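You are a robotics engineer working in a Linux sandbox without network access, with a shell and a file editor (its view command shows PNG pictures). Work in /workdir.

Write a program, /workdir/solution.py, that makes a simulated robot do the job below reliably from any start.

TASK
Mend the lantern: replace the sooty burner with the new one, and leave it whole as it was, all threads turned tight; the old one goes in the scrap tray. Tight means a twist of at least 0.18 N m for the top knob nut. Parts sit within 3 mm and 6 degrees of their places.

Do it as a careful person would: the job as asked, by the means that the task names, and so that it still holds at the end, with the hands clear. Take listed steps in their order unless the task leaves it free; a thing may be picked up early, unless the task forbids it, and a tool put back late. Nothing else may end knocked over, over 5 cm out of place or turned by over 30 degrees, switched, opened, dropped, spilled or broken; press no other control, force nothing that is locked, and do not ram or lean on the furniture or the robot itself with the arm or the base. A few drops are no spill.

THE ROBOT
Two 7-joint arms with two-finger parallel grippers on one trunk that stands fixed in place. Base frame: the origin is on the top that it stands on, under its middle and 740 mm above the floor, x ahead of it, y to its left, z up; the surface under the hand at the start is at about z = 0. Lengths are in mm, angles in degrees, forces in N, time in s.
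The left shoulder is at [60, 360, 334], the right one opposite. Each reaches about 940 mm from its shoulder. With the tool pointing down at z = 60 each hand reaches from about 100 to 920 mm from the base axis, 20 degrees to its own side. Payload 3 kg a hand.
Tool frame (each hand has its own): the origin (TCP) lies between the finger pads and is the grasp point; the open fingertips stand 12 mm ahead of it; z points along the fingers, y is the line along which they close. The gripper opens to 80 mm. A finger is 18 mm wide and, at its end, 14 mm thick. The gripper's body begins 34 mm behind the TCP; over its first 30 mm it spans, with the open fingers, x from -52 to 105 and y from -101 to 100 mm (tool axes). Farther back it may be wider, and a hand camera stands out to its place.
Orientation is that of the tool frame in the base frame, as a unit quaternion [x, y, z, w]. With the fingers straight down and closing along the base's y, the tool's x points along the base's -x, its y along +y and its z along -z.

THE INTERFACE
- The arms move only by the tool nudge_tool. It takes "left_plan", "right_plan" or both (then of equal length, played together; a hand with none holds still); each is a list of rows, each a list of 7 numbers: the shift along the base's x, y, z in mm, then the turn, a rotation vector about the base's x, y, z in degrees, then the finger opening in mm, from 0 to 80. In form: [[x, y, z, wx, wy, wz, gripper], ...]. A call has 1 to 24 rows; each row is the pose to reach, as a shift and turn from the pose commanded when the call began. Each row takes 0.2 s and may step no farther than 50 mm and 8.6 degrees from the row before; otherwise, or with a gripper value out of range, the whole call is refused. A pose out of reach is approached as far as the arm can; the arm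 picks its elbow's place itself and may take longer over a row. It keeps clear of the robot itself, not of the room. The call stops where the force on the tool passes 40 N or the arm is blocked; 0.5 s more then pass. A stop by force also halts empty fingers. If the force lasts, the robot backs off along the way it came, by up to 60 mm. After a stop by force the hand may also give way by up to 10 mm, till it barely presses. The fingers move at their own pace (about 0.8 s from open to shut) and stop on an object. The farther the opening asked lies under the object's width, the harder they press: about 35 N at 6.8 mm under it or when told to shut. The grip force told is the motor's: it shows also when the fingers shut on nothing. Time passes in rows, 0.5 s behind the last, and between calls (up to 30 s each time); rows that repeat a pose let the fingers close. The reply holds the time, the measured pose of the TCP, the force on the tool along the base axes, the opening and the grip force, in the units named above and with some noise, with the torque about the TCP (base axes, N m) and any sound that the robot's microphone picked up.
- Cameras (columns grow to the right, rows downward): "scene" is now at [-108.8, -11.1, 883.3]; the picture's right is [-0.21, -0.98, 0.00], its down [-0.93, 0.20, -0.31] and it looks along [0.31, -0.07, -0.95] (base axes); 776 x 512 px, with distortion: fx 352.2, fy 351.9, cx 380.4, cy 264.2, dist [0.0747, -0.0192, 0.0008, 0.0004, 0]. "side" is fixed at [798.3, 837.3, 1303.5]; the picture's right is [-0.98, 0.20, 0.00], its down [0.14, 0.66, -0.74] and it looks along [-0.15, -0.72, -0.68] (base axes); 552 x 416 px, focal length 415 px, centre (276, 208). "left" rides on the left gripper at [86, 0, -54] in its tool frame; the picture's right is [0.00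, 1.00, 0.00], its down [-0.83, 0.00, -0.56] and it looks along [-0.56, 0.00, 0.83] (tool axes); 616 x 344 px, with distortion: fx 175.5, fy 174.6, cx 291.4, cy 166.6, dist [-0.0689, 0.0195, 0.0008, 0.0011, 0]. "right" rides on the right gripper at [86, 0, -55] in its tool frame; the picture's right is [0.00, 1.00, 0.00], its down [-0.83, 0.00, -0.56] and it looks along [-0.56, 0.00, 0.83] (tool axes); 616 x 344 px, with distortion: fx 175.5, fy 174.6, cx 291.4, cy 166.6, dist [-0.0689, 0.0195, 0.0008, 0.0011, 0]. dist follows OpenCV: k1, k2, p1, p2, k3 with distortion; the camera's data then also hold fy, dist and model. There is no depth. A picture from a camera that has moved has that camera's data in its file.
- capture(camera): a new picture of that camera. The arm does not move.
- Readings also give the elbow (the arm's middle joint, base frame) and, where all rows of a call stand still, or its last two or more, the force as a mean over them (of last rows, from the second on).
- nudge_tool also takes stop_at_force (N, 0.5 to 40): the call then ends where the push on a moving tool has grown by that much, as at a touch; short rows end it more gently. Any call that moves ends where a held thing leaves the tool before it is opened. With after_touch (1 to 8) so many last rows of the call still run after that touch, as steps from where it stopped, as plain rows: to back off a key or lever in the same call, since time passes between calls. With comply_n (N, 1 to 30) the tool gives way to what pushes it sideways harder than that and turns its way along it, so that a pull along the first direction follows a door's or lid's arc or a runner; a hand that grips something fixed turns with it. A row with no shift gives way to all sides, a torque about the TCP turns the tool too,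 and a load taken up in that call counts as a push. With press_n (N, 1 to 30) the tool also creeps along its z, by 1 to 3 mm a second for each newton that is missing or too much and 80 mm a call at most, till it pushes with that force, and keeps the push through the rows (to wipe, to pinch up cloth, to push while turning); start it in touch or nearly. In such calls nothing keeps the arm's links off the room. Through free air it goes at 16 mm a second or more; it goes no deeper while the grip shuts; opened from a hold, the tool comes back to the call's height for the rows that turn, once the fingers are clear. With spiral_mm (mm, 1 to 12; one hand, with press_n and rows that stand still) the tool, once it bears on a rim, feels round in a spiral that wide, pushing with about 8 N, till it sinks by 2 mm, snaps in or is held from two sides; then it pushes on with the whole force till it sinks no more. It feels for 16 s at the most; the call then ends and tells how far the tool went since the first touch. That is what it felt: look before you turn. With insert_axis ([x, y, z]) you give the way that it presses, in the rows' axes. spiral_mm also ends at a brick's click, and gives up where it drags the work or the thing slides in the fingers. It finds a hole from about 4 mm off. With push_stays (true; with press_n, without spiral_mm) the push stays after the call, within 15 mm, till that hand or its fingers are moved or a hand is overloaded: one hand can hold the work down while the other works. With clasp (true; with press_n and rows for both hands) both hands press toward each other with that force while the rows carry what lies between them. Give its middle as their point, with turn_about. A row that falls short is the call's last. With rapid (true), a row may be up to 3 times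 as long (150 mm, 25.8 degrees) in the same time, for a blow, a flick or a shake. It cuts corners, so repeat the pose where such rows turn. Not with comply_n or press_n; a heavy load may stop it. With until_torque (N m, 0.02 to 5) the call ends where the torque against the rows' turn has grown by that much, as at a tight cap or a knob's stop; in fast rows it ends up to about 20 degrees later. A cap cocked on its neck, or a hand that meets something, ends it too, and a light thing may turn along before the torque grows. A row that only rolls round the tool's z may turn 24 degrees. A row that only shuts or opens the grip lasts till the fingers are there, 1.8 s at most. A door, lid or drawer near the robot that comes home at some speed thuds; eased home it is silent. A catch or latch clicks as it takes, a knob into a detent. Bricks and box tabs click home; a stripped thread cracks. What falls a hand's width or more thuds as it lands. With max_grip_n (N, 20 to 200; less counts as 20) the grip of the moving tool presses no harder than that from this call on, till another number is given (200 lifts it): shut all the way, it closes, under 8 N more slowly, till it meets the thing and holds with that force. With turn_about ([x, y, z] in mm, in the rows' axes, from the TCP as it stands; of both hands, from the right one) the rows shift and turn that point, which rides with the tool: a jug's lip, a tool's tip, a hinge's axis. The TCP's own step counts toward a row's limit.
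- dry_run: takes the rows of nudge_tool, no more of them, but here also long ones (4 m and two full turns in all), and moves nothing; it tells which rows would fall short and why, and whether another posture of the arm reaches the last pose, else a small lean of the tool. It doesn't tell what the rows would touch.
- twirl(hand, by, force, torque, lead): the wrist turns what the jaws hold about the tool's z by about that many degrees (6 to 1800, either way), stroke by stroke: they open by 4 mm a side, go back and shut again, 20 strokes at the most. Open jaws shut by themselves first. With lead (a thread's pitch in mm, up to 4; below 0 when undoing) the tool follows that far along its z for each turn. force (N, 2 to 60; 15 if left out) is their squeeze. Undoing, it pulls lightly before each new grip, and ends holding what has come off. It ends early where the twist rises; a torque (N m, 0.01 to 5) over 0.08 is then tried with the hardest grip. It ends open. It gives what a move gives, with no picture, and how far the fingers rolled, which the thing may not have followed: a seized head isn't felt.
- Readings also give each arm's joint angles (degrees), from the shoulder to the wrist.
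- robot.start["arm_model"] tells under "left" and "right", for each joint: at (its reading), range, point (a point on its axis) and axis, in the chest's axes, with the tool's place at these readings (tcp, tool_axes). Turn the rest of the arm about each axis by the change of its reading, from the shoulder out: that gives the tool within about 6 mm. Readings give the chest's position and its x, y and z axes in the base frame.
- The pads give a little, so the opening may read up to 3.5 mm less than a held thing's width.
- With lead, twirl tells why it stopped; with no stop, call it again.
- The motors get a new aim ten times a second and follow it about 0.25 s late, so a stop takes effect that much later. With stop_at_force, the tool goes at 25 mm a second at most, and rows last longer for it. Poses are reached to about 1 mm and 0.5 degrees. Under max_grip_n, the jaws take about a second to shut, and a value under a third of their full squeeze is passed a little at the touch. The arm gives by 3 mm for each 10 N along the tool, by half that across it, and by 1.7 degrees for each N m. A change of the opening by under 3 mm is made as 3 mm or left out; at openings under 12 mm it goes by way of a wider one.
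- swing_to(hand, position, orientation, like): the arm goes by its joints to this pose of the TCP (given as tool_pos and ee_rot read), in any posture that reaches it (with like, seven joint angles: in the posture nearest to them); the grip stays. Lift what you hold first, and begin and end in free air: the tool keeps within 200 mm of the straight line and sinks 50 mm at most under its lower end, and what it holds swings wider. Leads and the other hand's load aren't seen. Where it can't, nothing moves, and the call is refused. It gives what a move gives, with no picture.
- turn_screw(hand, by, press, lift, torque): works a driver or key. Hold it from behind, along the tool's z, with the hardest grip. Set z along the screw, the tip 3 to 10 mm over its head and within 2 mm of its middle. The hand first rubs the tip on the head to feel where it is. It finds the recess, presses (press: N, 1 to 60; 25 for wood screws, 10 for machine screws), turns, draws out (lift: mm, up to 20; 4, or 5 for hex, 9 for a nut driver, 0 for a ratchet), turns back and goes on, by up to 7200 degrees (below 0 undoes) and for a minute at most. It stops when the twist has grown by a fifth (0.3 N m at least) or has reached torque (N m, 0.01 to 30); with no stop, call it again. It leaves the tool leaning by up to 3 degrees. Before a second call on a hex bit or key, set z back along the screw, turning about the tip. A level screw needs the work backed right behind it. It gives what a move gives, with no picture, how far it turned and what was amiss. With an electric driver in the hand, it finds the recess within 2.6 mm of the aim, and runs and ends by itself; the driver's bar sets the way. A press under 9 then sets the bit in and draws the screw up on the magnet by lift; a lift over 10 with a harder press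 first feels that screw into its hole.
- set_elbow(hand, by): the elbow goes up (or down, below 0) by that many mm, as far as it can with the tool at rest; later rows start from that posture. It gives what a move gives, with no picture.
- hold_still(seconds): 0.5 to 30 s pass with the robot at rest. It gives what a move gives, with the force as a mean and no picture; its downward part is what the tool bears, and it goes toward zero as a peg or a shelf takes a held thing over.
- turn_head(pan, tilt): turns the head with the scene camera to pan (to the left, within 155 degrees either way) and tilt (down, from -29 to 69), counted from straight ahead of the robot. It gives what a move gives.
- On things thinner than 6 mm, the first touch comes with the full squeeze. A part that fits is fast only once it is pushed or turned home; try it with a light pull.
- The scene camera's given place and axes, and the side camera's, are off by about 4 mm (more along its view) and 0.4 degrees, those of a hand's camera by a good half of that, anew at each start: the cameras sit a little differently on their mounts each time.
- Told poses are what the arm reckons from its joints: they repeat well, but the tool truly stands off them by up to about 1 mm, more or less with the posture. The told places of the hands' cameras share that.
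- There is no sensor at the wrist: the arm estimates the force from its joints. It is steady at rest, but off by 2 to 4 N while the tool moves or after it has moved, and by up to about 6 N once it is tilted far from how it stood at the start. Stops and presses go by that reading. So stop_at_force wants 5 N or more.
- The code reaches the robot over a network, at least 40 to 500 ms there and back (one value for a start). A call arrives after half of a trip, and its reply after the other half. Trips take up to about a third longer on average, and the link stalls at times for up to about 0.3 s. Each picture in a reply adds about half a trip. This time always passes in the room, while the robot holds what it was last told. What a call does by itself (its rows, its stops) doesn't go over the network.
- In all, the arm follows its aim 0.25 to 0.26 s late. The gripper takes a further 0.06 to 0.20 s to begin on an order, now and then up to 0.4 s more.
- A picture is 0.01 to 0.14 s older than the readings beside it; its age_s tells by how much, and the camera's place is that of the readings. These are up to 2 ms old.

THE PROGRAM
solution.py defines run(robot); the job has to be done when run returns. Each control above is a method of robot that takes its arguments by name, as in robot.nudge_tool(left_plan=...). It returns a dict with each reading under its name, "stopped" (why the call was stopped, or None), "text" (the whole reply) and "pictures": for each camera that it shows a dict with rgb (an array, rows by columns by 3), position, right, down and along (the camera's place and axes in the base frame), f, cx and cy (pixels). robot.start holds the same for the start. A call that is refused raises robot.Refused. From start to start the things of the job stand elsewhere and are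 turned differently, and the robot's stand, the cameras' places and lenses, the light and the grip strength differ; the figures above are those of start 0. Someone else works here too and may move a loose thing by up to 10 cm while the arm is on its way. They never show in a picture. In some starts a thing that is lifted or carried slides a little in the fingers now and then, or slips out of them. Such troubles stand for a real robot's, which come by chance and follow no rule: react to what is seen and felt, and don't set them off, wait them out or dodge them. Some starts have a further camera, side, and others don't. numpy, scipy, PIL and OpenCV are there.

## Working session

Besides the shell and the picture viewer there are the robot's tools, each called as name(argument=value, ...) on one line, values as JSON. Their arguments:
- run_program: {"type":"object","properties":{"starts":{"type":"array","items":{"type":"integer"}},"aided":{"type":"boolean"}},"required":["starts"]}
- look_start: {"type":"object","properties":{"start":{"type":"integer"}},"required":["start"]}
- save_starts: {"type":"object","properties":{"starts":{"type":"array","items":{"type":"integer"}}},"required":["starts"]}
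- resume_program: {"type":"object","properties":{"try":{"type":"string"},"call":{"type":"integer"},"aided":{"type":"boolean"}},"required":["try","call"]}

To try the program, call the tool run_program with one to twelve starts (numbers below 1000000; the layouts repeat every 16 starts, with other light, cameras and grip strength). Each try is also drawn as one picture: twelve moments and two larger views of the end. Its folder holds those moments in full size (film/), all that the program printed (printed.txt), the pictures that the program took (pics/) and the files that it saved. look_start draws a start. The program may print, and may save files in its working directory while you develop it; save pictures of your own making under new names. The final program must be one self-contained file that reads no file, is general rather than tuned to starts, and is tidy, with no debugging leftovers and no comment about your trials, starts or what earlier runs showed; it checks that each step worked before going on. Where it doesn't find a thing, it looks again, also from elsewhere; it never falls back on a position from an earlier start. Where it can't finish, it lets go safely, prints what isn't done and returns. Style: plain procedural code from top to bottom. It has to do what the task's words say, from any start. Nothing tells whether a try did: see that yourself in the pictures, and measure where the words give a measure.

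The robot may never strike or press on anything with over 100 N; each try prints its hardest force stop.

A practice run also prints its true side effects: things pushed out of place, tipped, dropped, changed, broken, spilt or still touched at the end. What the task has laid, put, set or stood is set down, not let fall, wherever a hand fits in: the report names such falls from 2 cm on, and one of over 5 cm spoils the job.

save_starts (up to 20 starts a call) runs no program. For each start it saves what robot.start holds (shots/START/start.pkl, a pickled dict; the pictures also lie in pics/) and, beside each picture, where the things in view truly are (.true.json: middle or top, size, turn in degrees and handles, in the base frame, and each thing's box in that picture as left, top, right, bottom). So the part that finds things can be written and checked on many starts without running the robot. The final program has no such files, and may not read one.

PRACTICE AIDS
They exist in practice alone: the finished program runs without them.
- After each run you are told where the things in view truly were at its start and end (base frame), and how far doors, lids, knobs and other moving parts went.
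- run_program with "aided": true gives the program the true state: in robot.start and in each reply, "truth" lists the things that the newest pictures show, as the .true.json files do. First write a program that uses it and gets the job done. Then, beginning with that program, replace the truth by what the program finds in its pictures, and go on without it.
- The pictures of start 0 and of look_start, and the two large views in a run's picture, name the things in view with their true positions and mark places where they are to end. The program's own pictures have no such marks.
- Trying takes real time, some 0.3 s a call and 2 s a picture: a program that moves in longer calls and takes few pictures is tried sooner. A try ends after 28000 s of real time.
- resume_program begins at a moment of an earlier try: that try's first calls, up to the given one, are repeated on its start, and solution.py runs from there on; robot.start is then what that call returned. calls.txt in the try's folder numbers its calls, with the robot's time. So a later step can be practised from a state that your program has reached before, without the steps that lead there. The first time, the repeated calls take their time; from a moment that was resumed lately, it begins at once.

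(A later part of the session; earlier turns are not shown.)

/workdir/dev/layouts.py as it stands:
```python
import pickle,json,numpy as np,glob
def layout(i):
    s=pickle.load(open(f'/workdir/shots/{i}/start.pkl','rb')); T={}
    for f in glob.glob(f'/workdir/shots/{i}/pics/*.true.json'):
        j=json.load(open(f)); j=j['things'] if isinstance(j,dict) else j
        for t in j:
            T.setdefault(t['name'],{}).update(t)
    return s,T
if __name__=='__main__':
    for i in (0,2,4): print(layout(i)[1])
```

```bash
cd /workdir; cat src/p4_know.py src/p5_job.py
```

```text
# ---------------------------------------------------------------- where things are


def record(world, name, x, y, foot, turn=0):
    """Note where a thing stands, and the room that it takes."""
    world['where'][name] = np.array([x, y, foot], float)
    if name == 'lantern':
        blocks = [[x, y, 0, 0, 0, 56, 62], [x, y, 0, 0, 0, 36, 81], [x, y, 0, 0, 0, 8, ROD_TOP]]
        for part in world['stack']:
            record(world, part, x, y, PARTS[part]['seat'])
    elif name == 'leaflet':
        k, across = np.arange(8), np.radians(turn + 90)
        near, far = 19 * k - 88, np.maximum(56, 97 - 19 * k)
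        blocks = np.column_stack(np.broadcast_arrays(
            x + (near + far) / 2 * np.cos(across), y + (near + far) / 2 * np.sin(across), turn,
            210, (far - near) / 2, 6, 33.5 * (k + 1)))
    elif name == 'tray':
        blocks = [[x, y, turn, 68, 53, 2, 30]]
    elif name == 'stand':
        blocks = [[x, y, turn, 50, 50, 0, -8], [x, y, 0, 0, 0, 3, 21]]
    else:
        blocks = [[x, y, 0, 0, 0, PARTS[name]['radius'], foot + PARTS[name]['height']]]
    world['blocks'][name] = np.array(blocks, float)


def forget(world, name):
    world['blocks'].pop(name, None)
    if name in world['stack']:
        world['stack'].remove(name)


def note_room(world):
    """Keep the arms off what stands on the far side of the table, and off the wall at its left end."""
    wall = max(442, world['where']['tray'][1] + 215)
    world['blocks']['room'] = np.array([[750, -750, 0, 300, 500, 0, 115], [1000, 0, 0, 300, 900, 0, 200],
                                        [672, wall + 500, 0, 500, 500, 0, 2000.]])


# ---------------------------------------------------------------- handling the parts

# The feet of the mast and of the arms, as blocks.
FEET = np.array([[0, 0, 0, 35, 0, 55, 100], [20, 360, 0, 55, 35, 62, 140], [20, -360, 0, 55, 35, 62, 140]])
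HOPS = [(0, 0)] + [(r * np.cos(a), r * np.sin(a)) for r, n in ((1.8, 6), (3.6, 12)) for a in np.arange(n) * 2 * np.pi / n]


def free_spots(world, name):
    """Places on the table with room for the part, and what it costs to go there."""
    part, (x, y) = PARTS[name], world['table'].T
    blocks = np.vstack([value for key, value in world['blocks'].items() if key != name] + [FEET])
    room = block_distances(np.column_stack([x, y, 0 * x]), blocks).min(1) - part['radius']
    away = np.hypot(x - world['where']['lantern'][0], y - world['where']['lantern'][1])
    free = (room > 22) & (away > 95 + part['radius'])
    spots = np.column_stack([x, y, np.tile([0, 0, 0, part['radius'], part['height']], (len(x), 1))])
    for other, balls in world['kept free'].items():
        if other != name:
            free &= (block_distances(balls[:, :3], spots) - balls[:, 3:]).min(0) > 0
    return x[free], y[free], (away / 120 + np.maximum(45 - room, 0) / 12)[free]


def spot_visits(x, y, costs, steps, headings):
    """Chains and their costs for all pairs of a place and a heading."""
    count = len(headings)
    return visits(np.repeat(x, count), np.repeat(y, count), steps, np.tile(headings, len(x))), np.repeat(costs, count)


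def clear_height(part):
    """How high the TCP has to be for the held part to pass over the rod."""
    return max(TRAVEL_HEIGHT, ROD_TOP + 17 + part['grip'])


def lantern_steps(name):
    """The steps of a visit to the lantern: where the rod shows beside the held part, over it, and down."""
    part = PARTS[name]
    aside = 1.35 * part['radius'] + 12 if part['tilt'] else 0
    return [(aside, clear_height(part), part['tilt']), (part['back'], clear_height(part), part['tilt']),
            (part['back'], part['seat'] + part['grip'], part['tilt'])]


def table_steps(name, foot=0):
    part = PARTS[name]
    return [(part['back'], foot + part['grip'] + 55, part['tilt']), (part['back'], foot + part['grip'], part['tilt'])]


def lantern_errand(world, name, first=0):
    return visits(*world['where']['lantern'][:2], lantern_steps(name)[first:]), 0


def table_errand(world, name):
    x, y, foot = world['where'][name]
    return visits(x, y, table_steps(name, foot)), 0


def parking_errand(world, name):
    return spot_visits(*free_spots(world, name), table_steps(name), HEADINGS[::3])


def tray_errand(world):
    """The hand stands steeper over the tray, to clear its rim."""
    x, y, floor = world['where']['tray']
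    chains = np.vstack([visits(x + dx, y + dy, [(0, 130, tilt), (0, floor + 33, tilt)], HEADINGS[::2])
                        for tilt in (38, 20) for dx, dy in ((0, 0), (8, 8), (8, -8))])
    return chains, (38 - chains[:, 0, 4]) / 4 + np.hypot(chains[:, 0, 0] - x, chains[:, 0, 1] - y) / 6


def without(world, names):
    """The world as it will be with these things out of the way."""
    return dict(world, blocks={key: value for key, value in world['blocks'].items() if key not in names})


def side_spots(world, name):
    """Places from which a hand can take the part to the lantern: x, y, costs and the balls of that arm there."""
    part, bare = PARTS[name], without(world, world['stack'] + [name])
    hand = best_hand(bare, open_gap(part), lantern_errand(world, name), parking_errand(world, name))[0]
    chains, costs = promising(bare, hand, *parking_errand(world, name), open_gap(part))
    if len(chains):
        q, rooms, numbers = high_postures(dict(bare, joints=REST), hand, chains, costs, open_gap(part), None, 400)
    if len(chains) == 0 or len(q) == 0:
        raise Trouble('there is no room on the table for the %s' % name)
    ends = chains[numbers, -1]
    low = follow(dict(bare, joints=REST), hand, q, np.stack([at_height(ends, SWING_HEIGHT), ends], 1), open_gap(part))[0]
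    centres, radii, link = arm_balls(hand, low, open_gap(part))
    radii = np.broadcast_to(radii + np.where(link == 8, 5, 14) + AMPLE, centres.shape[:2])
    x, y, heading = ends[:, 0], ends[:, 1], np.radians(ends[:, 3])
    return (x + part['back'] * np.cos(heading), y + part['back'] * np.sin(heading),
            costs[numbers] + np.maximum(2 * AMPLE - rooms, 0), np.dstack([centres, radii]))


def reserve(world, name):
    """Keep a place free for a part that has to be taken from the side, with room for the arm."""
    x, y, costs, balls = side_spots(world, name)
    best = costs.argmin()
    world['kept free'][name] = np.vstack([balls[best], [x[best], y[best], 20, PARTS[name]['radius'] + 25]])


def over(world, place, back, z):
    """The pose at a height that brings the TCP to a place, or that far short of it."""
    heading = np.radians(here(world)[3])
    return here(world, x=place[0] - back * np.cos(heading), y=place[1] - back * np.sin(heading), z=z)


def feel_down(world, z, wanted, mm=5, force=6):
    """Sink toward z and give the height reached; a stop above the wanted height has to come twice."""
    x, y = here(world)[:2]
    reached = np.inf
    for _ in range(4):
        glide(world, [here(world, x=x, y=y, z=z)], mm, stop_at_force=force)
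        last, reached = reached, tool(world, world['hand'])[0][2]
        if reached <= wanted or reached > last - 0.8:
            break
    return reached


def grasp(world, name, z):
    """Sink to the height z around the part and shut the fingers; gives whether they hold it."""
    part = PARTS[name]
    glide(world, [here(world, z=min(here(world)[2], z + 28))], 30)
    if feel_down(world, z, z + 1.5) < z + 3:
        if abs(set_gap(world, part['width'] - 8, max_grip_n=part['squeeze']) - part['width'] + 1) < 3.5:
            return True
        set_gap(world, open_gap(part))
    glide(world, [here(world, z=max(z + 55, TRAVEL_HEIGHT if name in world['stack'] else 0))], 25)
    return False


def lift(world, name):
    """Raise the grasped part off the rod or the table."""
    on_rod = name in world['stack']
    world['held'] = name
    forget(world, name)
    z = clear_height(PARTS[name]) if on_rod else here(world)[2] + 40
    if not glide(world, [here(world, z=z)], 14):
        raise Trouble('the %s does not come free' % name)


def let_go(world, z):
    """Open the fingers around the part and rise to the height z."""
    name, world['held'] = world['held'], None
    set_gap(world, open_gap(PARTS[name]))
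    glide(world, [here(world, z=z)], 25)


def turning_costs(headings, wanted):
    return np.minimum(np.abs(wrapped(headings - wanted)) / 3, 9)


def take(world, name):
    """Pick a part from the lantern or from the table."""
    part = PARTS[name]
    world['gap'][world['hand']] = open_gap(part)
    for _ in range(6):
        chains = (lantern_errand(world, name, 1) if name in world['stack'] else table_errand(world, name))[0]
        costs = turning_costs(HEADINGS, world['left at'][name]) if name in world['left at'] else 0
        chain = visit(world, chains, costs)
        if not still_there(world, name):
            continue
        x, y, foot = world['where'][name]
        glide(world, [over(world, (x, y), part['back'], chain[0, 2])])
        if grasp(world, name, foot + part['grip']):
            heading = here(world)[3]
            world['taken at'][name] = world['taken at'].get(name, 0) + heading - world['left at'].pop(name, 0)
            return lift(world, name)
    raise Trouble('the %s could not be grasped' % name)


def set_down(world, name, z):
    """Lower the held part till it stands, which it should with the TCP at z, and let go of it."""
    glide(world, [here(world, z=z + 14)], 25)
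    feel_down(world, z - 6, z + 2, 2.5)
    let_go(world, z + 55)


def park(world, name):
    """Stand the held part on a free place of the table."""
    visit(world, *parking_errand(world, name))
    offset = held_offset(world, name)
    record(world, name, *(here(world)[:2] + offset[:2]), 0)
    world['left at'][name] = here(world)[3]
    world['kept free'].pop(name, None)
    set_down(world, name, -offset[2])
    still_there(world, name)


def line_up(world, name, chains, costs=0):
    """Bring the held part over the rod; gives the height of the TCP over the part's foot."""
    for _ in range(4):
        chain = visit(world, chains(), costs)
        if still_there(world, 'lantern'):
            offset = held_offset(world, name)
            glide(world, [over(world, world['where']['lantern'] - offset, 0, chain[0, 2])], 30)
            glide(world, [here(world, z=ROD_TOP + 5 - offset[2])], 20)
            return -offset[2]
    raise Trouble('the lantern does not stay in its place')


def thread(world, name):
    """Put the held part over the rod and down to its seat."""
    part = PARTS[name]
    for _ in range(3):
        costs = turning_costs(HEADINGS, world['taken at'][name]) if name in COVERS else 0
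        hang = line_up(world, name, lambda: lantern_errand(world, name)[0], costs)
        seat, (x, y, reached) = part['seat'] + hang, here(world)[:3]
        for dx, dy in HOPS:
            if dx or dy:
                glide(world, [here(world, z=reached + 3), here(world, x=x + dx, y=y + dy, z=reached + 3)])
            reached = feel_down(world, seat - 4, seat + 2)
            if reached - hang + part['height'] < ROD_TOP - 6:
                break
        if reached > seat + 2.5 and reached - hang + part['height'] < ROD_TOP - 6:
            reached = feel_down(world, seat - 4, seat + 2, force=11)
        if reached <= seat + 2.5:
            let_go(world, clear_height(part))
            world['stack'].append(name)
            record(world, 'lantern', *world['where']['lantern'])
            return
        glide(world, [here(world, z=clear_height(part))], 14)
    raise Trouble('the %s does not go down to its seat' % name)


def scrap(world, name):
    """Lay the held burner in the tray."""
    for _ in range(4):
        aside = visit(world, *tray_errand(world))[0, :3] - world['where']['tray']
        if still_there(world, 'tray'):
            glide(world, [over(world, world['where']['tray'] + aside, 0, 130)])
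            return set_down(world, name, world['where']['tray'][2] + 33)
    raise Trouble('the tray does not stay in its place')


def pick_anyhow(world, name, goals):
    """Pick a part from the table with the hand and tilt that suit both it and the goals (x, y, costs).

    Gives the steps that put it down again.
    """
    part = PARTS[name]
    gap, widths = (58, (16, 40)) if name == 'burner' else (open_gap(part), (part['width'] - 5, part['width'] + 3))
    for _ in range(6):
        x, y, foot = world['where'][name]
        options = []
        for tilt in (25, 44, 8, 57):
            grip = (18 if tilt < 50 else 23) if name == 'burner' else part['grip']
            source = visits(x, y, [(0, foot + grip + 60, tilt), (0, foot + grip, tilt)])
            steps = [(0, grip + 60, tilt), (0, grip, tilt)]
            for hand in (world['hand'], OTHER[world['hand']]):
                room = min(room_for(world, hand, source, 0, gap), 2 * AMPLE)
                onward = room > 0 and room_for(world, hand, *spot_visits(*goals, steps, HEADINGS[::3]), gap) > 0
                options.append((room + 10 * onward - len(options) / 4, hand, source, steps))
            if max(option[0] for option in options) > 10 + AMPLE:
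                break
        _, hand, source, steps = max(options, key=lambda option: option[0])
        use(world, hand)
        world['gap'][hand], grip = gap, steps[1][1]
        visit(world, source)
        if still_there(world, name):
            x, y, foot = world['where'][name]
            glide(world, [here(world, x=x, y=y), here(world, x=x, y=y, z=foot + grip + 24)], 30)
            if feel_down(world, foot + grip, foot + grip + 4) < foot + grip + 8:
                if widths[0] < set_gap(world, part['width'] - 8, max_grip_n=part['squeeze']) < widths[1]:
                    lift(world, name)
                    return steps
            set_gap(world, gap)
            glide(world, [here(world, z=foot + grip + 60)], 25)
    raise Trouble('the %s could not be grasped' % name)


def relay(world, name):
    """Move a part on the table to a place from which a hand can take it to the lantern."""
    for _ in range(3):
        x, y, costs, balls = side_spots(world, name)
        steps = pick_anyhow(world, name, (x, y, costs))
        goals = spot_visits(x, y, costs, steps, HEADINGS[::3])
        arrived = room_for(world, world['hand'], *goals, open_gap(PARTS[name])) > 0
        if not arrived:
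            free_x, free_y, _ = free_spots(world, name)
            goals = spot_visits(free_x, free_y, np.hypot(free_x - x[0], free_y - y[0]) / 30, steps, HEADINGS[::3])
        spot = visit(world, *goals)[0, :2]
        record(world, name, *spot, 0)
        set_down(world, name, steps[1][1] + (4 if name == 'burner' else 0))
        still_there(world, name)
        if arrived:
            world['kept free'][name] = balls[(np.hypot(x - spot[0], y - spot[1]) + costs / 10).argmin()]
            return
    raise Trouble('the %s could not be brought within reach' % name)


def fetch(world, name):
    """Take a part from the table with a hand that can bring it to the lantern."""
    for attempt in range(2):
        hand, room = best_hand(world, open_gap(PARTS[name]), table_errand(world, name), lantern_errand(world, name))
        if room > SCANT or attempt:
            break
        relay(world, name)
    use(world, hand)
    take(world, name)
    world['kept free'].pop(name, None)


# ---------------------------------------------------------------- the nut


def nut_visits(world, half, way):
    """Chains that come down on the nut and turn by twice half, to the left (way 1) or to the right (-1)."""
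    chains = visits(*world['where']['lantern'][:2], [(0, TRAVEL_HEIGHT, 0), (0, NUT_GRIP + 0.1, 0), (0, NUT_GRIP, 0)])
    chains[..., 3] += way * half * np.array([-1, -1, 1])
    return chains


def nut_stroke(world):
    """The hand for the nut and half the longest stroke that it has room for."""
    options = []
    for half in (87, 65, 45, 30, 18):
        for hand in (world['hand'], OTHER[world['hand']]):
            options.append((room_for(world, hand, nut_visits(world, half, 1), 0, 40), hand, half))
            if options[-1][0] >= AMPLE + 2:
                return hand, half
    return max(options)[1:]


def stroke(world, angle, degrees=22, **options):
    """Grip the nut and turn it by the angle, in rows of that many degrees; gives how far it turned."""
    hand, part, before = world['hand'], PARTS['nut'], here(world)
    gap = world['gap'][hand] = part['width'] - 8
    poses = between(before, before + [0, 0, PITCH * angle / 360, angle, 0], 45, degrees)[:23]
    reply = nudge(world, np.vstack([[0, 0, 0, 0, 0, 0, gap], rows_to(world, poses)]), max_grip_n=part['squeeze'], **options)
    after = poses[-1]
    if reply['stopped'] or 'out of reach' in reply['text']:
        aim_here(world, hand)
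        after[3] = before[3] + angle / 2 + wrapped(here(world)[3] - before[3] - angle / 2)
    if 'press_n' in options:
        after[2] = tool(world, hand)[0][2] - GIVE * reply[hand + '_wrist_force'][2]
    aim_at(world, after)
    if abs(reply[hand + '_finger_gap'] - part['width']) > 4:
        raise Trouble('the fingers have lost the nut')
    return abs(after[3] - before[3])


def go_back(world, start, z, half, way):
    """Let go of the nut and come to the start of the next stroke, which is planned anew if the elbow has drifted."""
    hand = world['hand']
    eased = here(world, z=tool(world, hand)[0][2])
    held = rows_to(world, eased[None])
    world['gap'][hand], world['held'], start = 40, None, at_height(start, z)
    eased[3] = start[3] + way * half + wrapped(eased[3] - start[3] - way * half)
    nudge(world, np.vstack([held, rows_to(world, np.vstack([eased, between(eased, start, 45, 22)]))]))
    aim_at(world, at_height(start, tool(world, hand)[0][2]))
    if abs(here(world)[2] - z) > 1.5:
        glide(world, [start])
    swept = np.array([[start, start + [0, 0, 0, 2 * half * way, 0]]])
    if follow(world, hand, world['joints'][hand][None], swept, 40)[1][0] < min(0, world['stroke room'] - 3):
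        glide(world, [here(world, z=TRAVEL_HEIGHT)], 25)
        visit(world, nut_visits(world, half, way))
        glide(world, [here(world, x=start[0], y=start[1]), here(world, x=start[0], y=start[1], z=z + 18)], 30)
        feel_down(world, z, z + 1.5)
        return stroke_start(world, half, way)
    return start


def stroke_start(world, half, way):
    """Take the pose as the start of the strokes, and note how much room they have."""
    start = here(world)
    swept = np.array([[start, start + [0, 0, 0, 2 * half * way, 0]]])
    world['stroke room'] = follow(world, world['hand'], world['joints'][world['hand']][None], swept, 40)[1][0]
    return start


def comes_free(world):
    """Pull lightly on the held nut; if the lantern hangs on it, go down again."""
    hand, z = world['hand'], here(world)[2]
    before = world['robot'].hold_still(seconds=0.5)[hand + '_wrist_force'][2]
    free = glide(world, [here(world, z=z + 7)], 2.5, stop_at_force=7)
    if free and world['robot'].hold_still(seconds=0.5)[hand + '_wrist_force'][2] > before - 4:
        return True
    glide(world, [here(world, z=z)], 3)
    return False


def unscrew(world, half):
    """Undo the nut and lift it off.  The first turn is made under pressure, so that the lantern stays."""
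    world['gap'][world['hand']] = 50
    for _ in range(5):
        visit(world, nut_visits(world, half, 1))
        if still_there(world, 'nut'):
            glide(world, [over(world, world['where']['nut'], 0, TRAVEL_HEIGHT)])
            if grasp(world, 'nut', NUT_GRIP):
                break
    else:
        raise Trouble('the nut could not be grasped')
    start, due = stroke_start(world, half, 1), THREAD_TURN + 100
    turned = stroke(world, min(2 * half, 50), 8, press_n=20)
    for _ in range(150):
        if turned >= due - 1:
            if comes_free(world):
                return lift(world, 'nut')
            due += 2 * half
        if due > 2 * THREAD_TURN:
            break
        start = go_back(world, start, NUT_GRIP + min(6, PITCH * turned / 360), half, 1)
        turned += stroke(world, max(10, (due - turned - 0.5) % (2 * half) + 0.5))
    raise Trouble('the nut does not come off')


def seat_nut(world, half):
    """Find the rod's tip with the held nut: where it fits, it sinks lower than beside it."""
    for _ in range(3):
        hang = line_up(world, 'nut', lambda: nut_visits(world, half, -1))
        x, y = here(world)[:2]
        glide(world, [here(world, x=x + 4)])
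        heights = [feel_down(world, ROD_TOP + hang - 7, ROD_TOP + hang + 1.5, 1.5)]
        for dx, dy in HOPS:
            glide(world, [here(world, z=max(heights) + 2), here(world, x=x + dx, y=y + dy, z=max(heights) + 2)])
            heights.append(feel_down(world, ROD_TOP + hang - 7, ROD_TOP + hang + 1.5, 1.5))
            if heights[-1] < max(heights) - 1.2 and heights[-1] > ROD_TOP + hang - 5:
                return
        glide(world, [here(world, z=TRAVEL_HEIGHT)], 14)
    raise Trouble('the nut does not go onto the rod')


def twist(world):
    return world['reply'][world['hand'] + '_torque'][2]


def screw_on(world, half):
    """Run the nut down and tighten it, pressing on it so that the lantern does not turn along."""
    seat_nut(world, half)
    start, turned = stroke_start(world, half, -1), 0
    for _ in range(200):
        if turned < 400:
            turned += stroke(world, -2 * half, press_n=8)
        elif turned < THREAD_TURN - 250 - 2 * half:
            turned += stroke(world, -2 * half)
        else:
            turned += stroke(world, -min(2 * half, 150), 7, press_n=20, until_torque=0.3)
            if twist(world) > 0.25:
                stroke(world, -6, 3, press_n=20)
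                if twist(world) > 0.33:
                    break
        if turned > THREAD_TURN + 1200:
            raise Trouble('the nut does not get tight')
        start = go_back(world, start, NUT_GRIP + max(0, 6 - PITCH * turned / 360), half, -1)
    glide(world, [here(world, z=tool(world, world['hand'])[0][2])])
    world['held'] = 'nut'
    let_go(world, TRAVEL_HEIGHT)
    world['stack'].append('nut')
    record(world, 'lantern', *world['where']['lantern'])


# ---------------------------------------------------------------- the job


def begin(robot):
    world = {'robot': robot, 'joints': {}, 'pose': {}, 'aim': {}, 'gap': dict.fromkeys(SIDE, 80), 'hand': 'left',
             'held': None, 'where': {}, 'blocks': {}, 'stack': ['sooty burner'] + COVERS[::-1] + ['nut'],
             'kept free': {}, 'left at': {}, 'taken at': {}, 'dice': np.random.default_rng(0)}
    note(world, robot.start)
    for hand in SIDE:
        aim_here(world, hand)
    return world


def mend(world):
    survey(world)
    for hand in ('right', 'left'):
        rest(world, hand)
    look_for_burner(world)
    relay(world, 'burner')
    world['hand'], at_work = 'left', world['hand']
    for name in ('mantle', 'globe'):
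        reserve(world, name)
    turner, half = nut_stroke(world)
    world['hand'] = at_work
    use(world, turner)
    unscrew(world, half)
    park(world, 'nut')
    for name in COVERS:
        use(world, best_hand(world, open_gap(PARTS[name]), lantern_errand(world, name), parking_errand(world, name))[0])
        take(world, name)
        park(world, name)
    use(world, best_hand(world, 44, lantern_errand(world, 'sooty burner'), tray_errand(world))[0])
    take(world, 'sooty burner')
    scrap(world, 'sooty burner')
    for name in ['burner'] + COVERS[::-1]:
        fetch(world, name)
        thread(world, name)
    use(world, turner)
    take(world, 'nut')
    screw_on(world, half)
    rise(world)


def run(robot):
    world = begin(robot)
    try:
        mend(world)
    except (Trouble, Dropped) as trouble:
        print('Not done:', repr(trouble))
```

```bash
cd /workdir; cat dev/aided.py dev/hooks.py dev/shots.py dev/ed.py dev/vis0.py; cat dev/x1.py
```

```text
# ================================================================ development only: truth in place of vision
TRUE = {'nut': 'top knob nut', 'shade': 'lantern shade', 'chimney': 'slotted chimney', 'shield': 'heat shield', 'globe': 'lantern globe',
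        'mantle': 'gauze mantle', 'sooty burner': 'sooty burner', 'burner': 'burner', 'lantern': 'hire lantern tank', 'tray': 'scrap tray',
        'leaflet': 'lantern leaflet', 'stand': 'spare part stand'}
def truth_of(reply): return {t['name']: t for t in reply.get('truth', [])}
def snap(world, camera, label):
    reply = world['robot'].capture(camera=camera); SAVE(world, camera, label, reply)
    return truth_of(reply)
def take_truth(world, T, name):
    t = T.get(TRUE[name])
    if t is None: return False
    c = t.get('centre', t.get('top'))
    record(world, name, c[0], c[1], 4 if name == 'tray' else (c[2] - 12 if name == 'burner' else t['foot_top_z'][0]), t['yaw']); return True
def survey(world):
    T = truth_of(world['robot'].start); T.update(snap(world, 'scene', 'survey'))
    for n in ('lantern', 'tray', 'leaflet'): assert take_truth(world, T, n), n
    note_room(world)
    x, y = (g.ravel() for g in np.mgrid[40:591:20, -400:331:20]); a = np.radians(T[TRUE['leaflet']]['yaw']); c = world['where']['leaflet']
    uv = lambda x, y: ((x - c[0]) * np.cos(a) + (y - c[1]) * np.sin(a), (y - c[1]) * np.cos(a) - (x - c[0]) * np.sin(a))
    (u, v), (u0, v0) = uv(x, y), uv(-108, -11); s = (55 - v0) / (v - v0); hidden = (v > 0) & (np.abs(u0 + s * (u - u0)) < 235) & (883 * (1 - s) < 300)
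    world['table'] = np.column_stack([x, y])[(x + .63 * y < 640) & ~hidden]
def look_for_burner(world):
    snap(world, 'scene', 'survey rest')
    world['hand'] = 'right'
    dx, dy = (g.ravel() for g in np.meshgrid([0, 50, 100], [0, 50, -50]))
    visit(world, *spot_visits(280 + dx, -400 + dy, np.hypot(dx, dy) / 30, [(0, 330, 25)], np.arange(-180, 180, 30.)))
    T = snap(world, 'right', 'find burner')
    assert take_truth(world, T, 'burner'); take_truth(world, T, 'stand')
def still_there(world, name):
    T = snap(world, world['hand'], 'look ' + name)
    key = 'lantern' if name in world['stack'] else name
    old = world['where'][key].copy()
    if not take_truth(world, T, key): raise Trouble('lost ' + key)
    if name == 'nut' and key == 'lantern': take_truth(world, T, 'nut')
    if key in PARTS and T[TRUE[key]]['tilt'] > 35: raise Trouble('fallen ' + key)
    return np.linalg.norm(old[:2] - world['where'][key][:2]) < 10
def held_offset(world, name):
    t = snap(world, world['hand'], 'held ' + name)[TRUE[name]]
    offset = np.array([*t['centre'][:2], t['foot_top_z'][0]]) - tool(world, world['hand'])[0]
    print('      held', name, offset.round(1), 'tilt', t['tilt'])
    return offset

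# ================================================================ development only: logging
import pickle, time, sys, traceback
np.set_printoptions(precision=1, suppress=True, linewidth=200)
LOG = {'shots': [], 'truth': {}, 'calls': 0}
def SAVE(world, camera, label, reply):
    picture = dict(reply['pictures'][camera]); picture['rgb'] = cv2.imencode('.png', picture['rgb'])[1]
    LOG['shots'].append({'label': label, 'camera': camera, 'picture': picture, 'truth': reply.get('truth'), 'call': LOG['calls'],
        'reply': {k: v for k, v in world['reply'].items() if k not in ('pictures', 'truth')}, 'held': world['held'], 'stack': list(world['stack']),
        'where': {k: v.copy() for k, v in world['where'].items()}})
class Logged:
    def __init__(self, robot): self.robot, self.start, self.Refused = robot, robot.start, robot.Refused
    def __getattr__(self, name):
        def call(**kw):
            LOG['calls'] += 1
            try: r = getattr(self.robot, name)(**kw)
            except self.Refused as e:
                print('  #%d %s REFUSED %s' % (LOG['calls'], name, e)); raise
            h = kw.get('hand') or ('left' if 'left_plan' in kw else 'right' if 'right_plan' in kw else LOG.get('h', 'left')); LOG['h'] = h
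            opts = {k: v for k, v in kw.items() if k in ('stop_at_force', 'press_n', 'until_torque')}
            if name == 'dry_run':
                if 'short' in r['text']: print('  #%d dry:' % LOG['calls'], r['text'][:200])
            elif 'time_s' in r and h + '_tool_pos' in r:
                A = Rotation.from_quat(r[h + '_ee_rot']).as_matrix(); hd, tl = np.degrees(np.arctan2([A[0, 1], A[2, 0]], [-A[1, 1], -A[2, 2]]))
                extra = [l[:110] if 'as much as was asked' not in l or LOG.setdefault('told', LOG['calls']) != LOG['calls'] else l for l in r['text'].split('\n') if not l.startswith(('left_', 'right_', 'chest', 'head', 'time_s', 'left joints', 'right joints', 'truth')) and l]
                print('  #%d t%.0f %s %s n%d %s h%.0f t%.0f g%.1f F%s Tz%.2f q%s' % (LOG['calls'], r['time_s'], name[:5], h[0], len(kw.get(h + '_plan', [])), np.array(r[h + '_tool_pos']), hd, tl,
                      r[h + '_finger_gap'], np.round(r[h + '_wrist_force']).astype(int), r[h + '_torque'][2], np.round(r[h + '_joint angles']).astype(int)), opts or '', extra or '')
            for t in r.get('truth', []) or []:
                if t['name'] in ('teal t-shirt',): continue
                if t['name'] == 'scrap tray': t = dict(t, centre=[*t.get('centre', t.get('top'))[:2], 4], tilt=0)
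                c = np.array(t.get('centre', t.get('top'))); old = LOG['truth'].get(t['name']); held = LOG['world']['held']
                if old is not None and (np.abs(c - old[0]).max() > 3.5 or abs(t.get('tilt', 0) - old[1]) > 2) and not (held and TRUE_NAMES[held] == t['name']):
                    print('      TRUTH', t['name'], old[0], '->', c, 'tilt', t.get('tilt'), 'yaw', t['yaw']); old = None
                if old is None or (held and TRUE_NAMES[held] == t['name']): LOG['truth'][t['name']] = (c, t.get('tilt', 0))
            return r
        return call
TRUE_NAMES = {'nut': 'top knob nut', 'shade': 'lantern shade', 'chimney': 'slotted chimney', 'shield': 'heat shield', 'globe': 'lantern globe',
        'mantle': 'gauze mantle', 'sooty burner': 'sooty burner', 'burner': 'burner'}
def traced(f):
    def g(world, *a, **k):
        print('>', f.__name__, *[x for x in a if isinstance(x, (str, int))]); return f(world, *a, **k)
    return g
for _n in ('take', 'park', 'thread', 'scrap', 'relay', 'reserve', 'unscrew', 'seat_nut', 'screw_on', 'rest'): globals()[_n] = traced(globals()[_n])
_begin, _run = begin, run
def begin(robot):
    LOG['world'] = _begin(robot); return LOG['world']
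def run(robot):
    LOG.update(shots=[], truth={}, calls=0); t0 = time.process_time()
    try: _run(Logged(robot))
    except Exception: traceback.print_exc(file=sys.stdout)
    print('cpu', round(time.process_time() - t0))
    pickle.dump(LOG['shots'], open('shots.pkl', 'wb'))
import pickle,cv2,numpy as np,glob
def shots(run):
    S=pickle.load(open(glob.glob(f'/workdir/runs/{run}*/shots.pkl')[0],'rb'))
    for s in S:
        p=s['picture']; p['rgb']=cv2.imdecode(p['rgb'],1)
        for k in ('position','right','down','along'): p[k]=np.array(p[k],float)
        s['T']={t['name']:t for t in s['truth'] or []}; s['run']=run
    return S
def lab(s,crop=None,scale=1):
    im=s['picture']['rgb'][:,:,::-1].copy()
    if crop: im=im[crop[1]:crop[3],crop[0]:crop[2]]
    im=cv2.resize(im,None,fx=scale,fy=scale,interpolation=cv2.INTER_CUBIC); cv2.putText(im,'%d %s'%(s['call'],s['label']),(3,13),0,.45,(0,255,0),1); return im
def sub(f,a,b,n=1):
    f='/workdir/'+f; s=open(f).read(); assert s.count(a)>=1,(f,a); open(f,'w').write(s.replace(a,b,n))
def cut(f,a,b,new):
    """replace from the start of a up to the start of b (None: the end)"""
    f='/workdir/'+f; s=open(f).read(); i=s.index(a); j=s.index(b,i+1) if b else len(s); open(f,'w').write(s[:i]+new+s[j:])
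import cv2,json,numpy as np
def loadpic(f):
    f=f[:-4] if f.endswith('.png') else f
    p=json.load(open(f+'.json')); p['rgb']=cv2.imread(f+'.png')[:,:,::-1].copy()
    for k in ('position','right','down','along'): p[k]=np.array(p[k],float)
    return p
def project(p,X):
    d=np.asarray(X,float)-p['position']; z=d@p['along']; x=d@p['right']/z; y=d@p['down']/z
    k1,k2,p1,p2,k3=p.get('dist',[0]*5); r2=x*x+y*y; g=1+r2*(k1+r2*(k2+r2*k3))
    return np.stack([p['cx']+p['f']*(x*g+2*p1*x*y+p2*(r2+2*x*x)),p['cy']+p.get('fy',p['f'])*(y*g+p1*(r2+2*y*y)+2*p2*x*y)],-1)
def sideview(p,c,z0,z1,w=70,s=5,grid=True):
    h=np.array(c,float)-p['position'][:2];h/=np.linalg.norm(h);e=np.array([h[1],-h[0],0])
    U,Z=np.meshgrid(np.arange(-w,w,1/s),np.arange(z1,z0,-1/s))
    X=np.array([c[0],c[1],0])+U[...,None]*e+Z[...,None]*np.array([0,0,1])
    m=project(p,X).astype(np.float32)
    im=cv2.remap(p['rgb'][:,:,::-1].copy(),m[...,0],m[...,1],cv2.INTER_CUBIC)
    if grid:
        for z in range(int(np.ceil(z0/10)*10),int(z1),10):
            y=int((z1-z)*s); cv2.putText(im,str(z),(0,y),0,0.4,(0,255,0),1)
            for u in range(-(w//10)*10,w,10): cv2.circle(im,(int((u+w)*s),y),1,(0,255,0) if u else (0,0,255),-1)
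    return im
def topview(p,c,z,w=70,s=5,grid=True):
    Y,X=np.meshgrid(np.arange(w,-w,-1/s),np.arange(w,-w,-1/s))
    m=project(p,np.stack([X+c[0],Y+c[1],X*0+z],-1)).astype(np.float32)
    im=cv2.remap(p['rgb'][:,:,::-1].copy(),m[...,0],m[...,1],cv2.INTER_CUBIC)
    if grid:
        st=10 if s>=2 else 100
        for a in range(-(w//st)*st,w,st):
            for b in range(-(w//st)*st,w,st): cv2.circle(im,(int((a+w)*s),int((b+w)*s)),1,(0,255,0) if a or b else (0,0,255),-1)
    return im
def slide_search(world, z, radius):
    x, y = here(world)[:2]; k = np.arange(1, 24); r = radius * np.sqrt(k / 23); a = 2.4 * k
    poses = np.array([here(world, z=z)] + [here(world, x=x + dx, y=y + dy, z=z) for dx, dy in zip(r * np.cos(a), r * np.sin(a))])
    nudge(world, rows_to(world, poses)); aim_at(world, poses[-1])
def lantern_now(world):
    t = truth_of(world['reply']).get(TRUE['lantern']); return (t['centre'], t['yaw'], t['tilt']) if t else None
def run(robot):
    robot = Logged(robot); world = begin(robot); hand = world['hand'] = 'right'; world['held'] = 'shade'; world['gap'][hand] = 31.1
    x0, y0, top = here(world)[:3]; seat = 191.3
    try:
      for method, dx, dy in [('A', 0, 0), ('A', 1.5, 0), ('A', -1, 1.5), ('A', 0, -2.5), ('B', 1.5, 0), ('B', -1, 1.5), ('B', 0, -2), ('B', -.7, -.7)]:
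        print('>>', method, dx, dy)
        glide(world, [here(world, x=x0 + dx, y=y0 + dy), here(world, x=x0 + dx, y=y0 + dy, z=222)], 20)
        z = feel_down(world, seat - 4, 300, 2.5)
        for k in range(4):
            if z < seat + 2.5: break
            if method == 'A':
                r = nudge(world, [[0, 0, 0, 0, 0, 0, 31.1]] * 2, press_n=5, spiral_mm=3 if z > 213 else 1.5, insert_axis=[0, 0, -1]); aim_here(world, hand)
                print('    ', [l for l in r['text'].split('\n') if not l.startswith(('left', 'right', 'chest', 'head', 'time', 'truth', 'stops'))]); z = here(world)[2]
            else:
                x, y = here(world)[:2]; slide_search(world, z - 1.6, (1.5 + k) if z > 213 else 1.0)
                z2 = tool(world, hand)[0][2]; glide(world, [here(world, x=x, y=y, z=z2)]) if z2 > z - 1 else None
                z = feel_down(world, seat - 4, 300, 2.5)
        snap(world, hand, 'x'); print('   result', round(z, 1), lantern_now(world))
        x0, y0 = tool(world, hand)[0][:2] if z < seat + 2.5 else (x0, y0)
        glide(world, [here(world, z=tool(world, hand)[0][2] + 1), here(world, z=228)], 10)
    except Exception: traceback.print_exc(file=sys.stdout)
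```

```bash
cd /workdir; ls runs; cat dev/mock.py
```

```text
002_start1
003_start1
004_start9
005_start1
006_start1
007_start1
008_start1
009_start1
010_start1
011_start1
012_start1
013_start1
014_start1
015_start1
016_start1
017_start1
018_start1
019_start1
020_start0
020_start1
021_start1
021_start4
022_start1
022_start2
022_start7
023_start7
import sys,io,contextlib,time
exec(open('/workdir/dev/sol_mock.py').read())
from layouts import layout
exec(open('/workdir/dev/why.py').read())
def SAVE(*a): pass
class Mock:
    class Refused(Exception): pass
    def __init__(s,i,seed=0):
        st,T=layout(i); s.T=T; s.q={h:np.array(st[h+'_joint angles'],float) for h in SIDE}; s.t=0; s.gap=dict.fromkeys(SIDE,80.); s.held=None
        s.rng=r=np.random.default_rng(seed+100*i); j=lambda a:r.uniform(-a,a,2) if seed else 0
        s.L=np.array(T['hire lantern tank']['centre'][:2])+j(20); s.P={n:np.array([*s.L,p['seat']],float) for n,p in PARTS.items()}
        b=T['burner']['centre']; s.P['burner']=np.array([*(b[:2]+np.zeros(2)+j(0)),b[2]-12.]); s.thread=2190.; s.tz=0
        f=T['lantern leaflet']; f['centre']=[*(np.array(f['centre'][:2])+j(15)),133]
        s.aim={h:s.fk(h) for h in SIDE}; s.worst=(99,''); s.swings=0; s.start=s.reply()
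    def fk(s,h):
        A,O=link_frames(h,s.q[h][None]); return O[0,8],A[0,8]
    def truth(s):
        out=[{'name':'hire lantern tank','centre':[*s.L,99],'yaw':0,'tilt':0,'foot_top_z':[0,198]}]+[s.T[n] for n in ('scrap tray','lantern leaflet','spare part stand') if n in s.T]
        for n,p in s.P.items(): out.append({'name':TRUE[n],'centre':[p[0],p[1],p[2]+PARTS[n]['height']/2],'yaw':0,'tilt':0,'foot_top_z':[p[2],p[2]+PARTS[n]['height']]})
        return out
    def reply(s,stopped=None):
        r={'time_s':s.t,'stopped':stopped,'text':'','truth':s.truth(),'pictures':{}}
        for h in SIDE:
            p,A=s.fk(h); r.update({h+'_tool_pos':p,h+'_ee_rot':Rotation.from_matrix(A).as_quat(),h+'_joint angles':s.q[h].copy(),h+'_finger_gap':s.gap[h],h+'_wrist_force':[0,0,0],h+'_torque':[0,0,s.tz]})
        return r
    def capture(s,camera): s.t+=.5; return s.reply()
    def hold_still(s,seconds): s.t+=seconds; return s.reply()
    def dry_run(s,**k): s.t+=.3; return {'text':'ok'}
    def check(s,h):
        w=dict(LOG['world'],joints=s.q)
        if w['blocks']:
            v=slack(w,h,s.q[h][None],s.gap[h])[0]
            if v<s.worst[0] and s.t>25: s.worst=(round(v),why(w,h,s.q[h],s.gap[h]).split()[0],LOG['calls'])
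    def swing_to(s,hand,position,orientation,like):
        s.swings+=1
        for q in np.linspace(s.q[hand],like,15)[1:]: s.q[hand]=q; s.check(hand)
        s.aim[hand]=s.fk(hand); s.t+=3.5
        if s.held: s.P[s.held]=s.fk(hand)[0]+s.off
        return s.reply()
    def support(s,n,xy):
        d=np.linalg.norm(xy-s.L)
        if d<10: return (196 if n=='nut' else PARTS[n]['seat']) if d<1.5 else 198
        t=s.T['scrap tray']; return 4 if np.linalg.norm(xy-t.get('top',t.get('centre'))[:2])<30 else 0
    def nudge_tool(s,left_plan=None,right_plan=None,**k):
        h='left' if left_plan else 'right'; rows=np.array(left_plan or right_plan); assert 1<=len(rows)<=24
        p0,A0=s.aim[h]; last=np.zeros(7); s.t+=.8
        for row in rows:
            d=row-last; last=row; assert np.linalg.norm(d[:3])<=50,d
            assert np.linalg.norm(d[3:6])<=8.6 or (np.linalg.norm(d[3:5])<.5 and abs(d[5])<=24),d
            s.t+=max(.2,np.linalg.norm(d[:3])/25 if 'stop_at_force' in k else 0)
            p=p0+row[:3]; A=Rotation.from_rotvec(row[3:6],degrees=True).as_matrix()@A0; stop=None
            on=s.held=='nut' and s.thread>0 and np.linalg.norm(s.P['nut'][:2]-s.L)<2
            if s.held and not on and 'stop_at_force' in k and row[2]<0:
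                z=s.support(s.held,(p+s.off)[:2])-s.off[2]
                if p[2]<z-1: p[2]=z; stop='force'
            pose=np.r_[p,np.degrees(np.arctan2([A[0,1],A[2,0]],[-A[1,1],-A[2,2]]))]
            if s.held=='nut' and np.linalg.norm(s.P['nut'][:2]-s.L)<2 and s.P['nut'][2]<196.6:
                s.thread=max(0,s.thread-d[5]); s.tz=float(np.clip((s.thread-2190)*.02,0,.6)) if d[5]<0 else 0
                if s.tz>k.get('until_torque',9): stop='torque'
            s.q[h]=track(h,s.q[h][None],pose[None],6)[0][0]; s.aim[h]=(p,A); s.check(h)
            if s.held: s.P[s.held]=p+s.off if not on else np.array([*s.L,196-s.thread/365])
            if s.held and row[6]>s.gap[h]:
                if not on: s.P[s.held][2]=s.support(s.held,s.P[s.held][:2])
                s.held=None; s.tz=0
            if not s.held:
                s.gap[h]=row[6]
                for n,c in s.P.items():
                    if np.linalg.norm(c[:2]-p[:2])<8 and abs(p[2]-c[2]-PARTS[n]['grip'])<(14 if n=='burner' else 3) and row[6]<PARTS[n]['width']: s.held=n; s.gap[h]=PARTS[n]['width']; s.off=c-p
            if stop: return s.reply(stop)
        return s.reply()
if __name__=='__main__':
    seed=int(sys.argv[1])
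    for i in map(int,sys.argv[2:]):
        m=Mock(i,seed); buf=io.StringIO(); t0=time.time()
        with contextlib.redirect_stdout(buf): run(m)
        txt=buf.getvalue(); open(f'/tmp/mock{i}.txt','w').write(txt)
        bad=[l for l in txt.split('\n') if 'Not done' in l or 'Error' in l]; lastop=[l for l in txt.split('\n') if l.startswith('>')][-1]
        print(i,'t',round(m.t),'calls',LOG['calls'],'swings',m.swings,'rests',txt.count('> rest'),'worst',m.worst,'cpu',round(time.time()-t0),bad,lastop if bad else '',flush=True)
```

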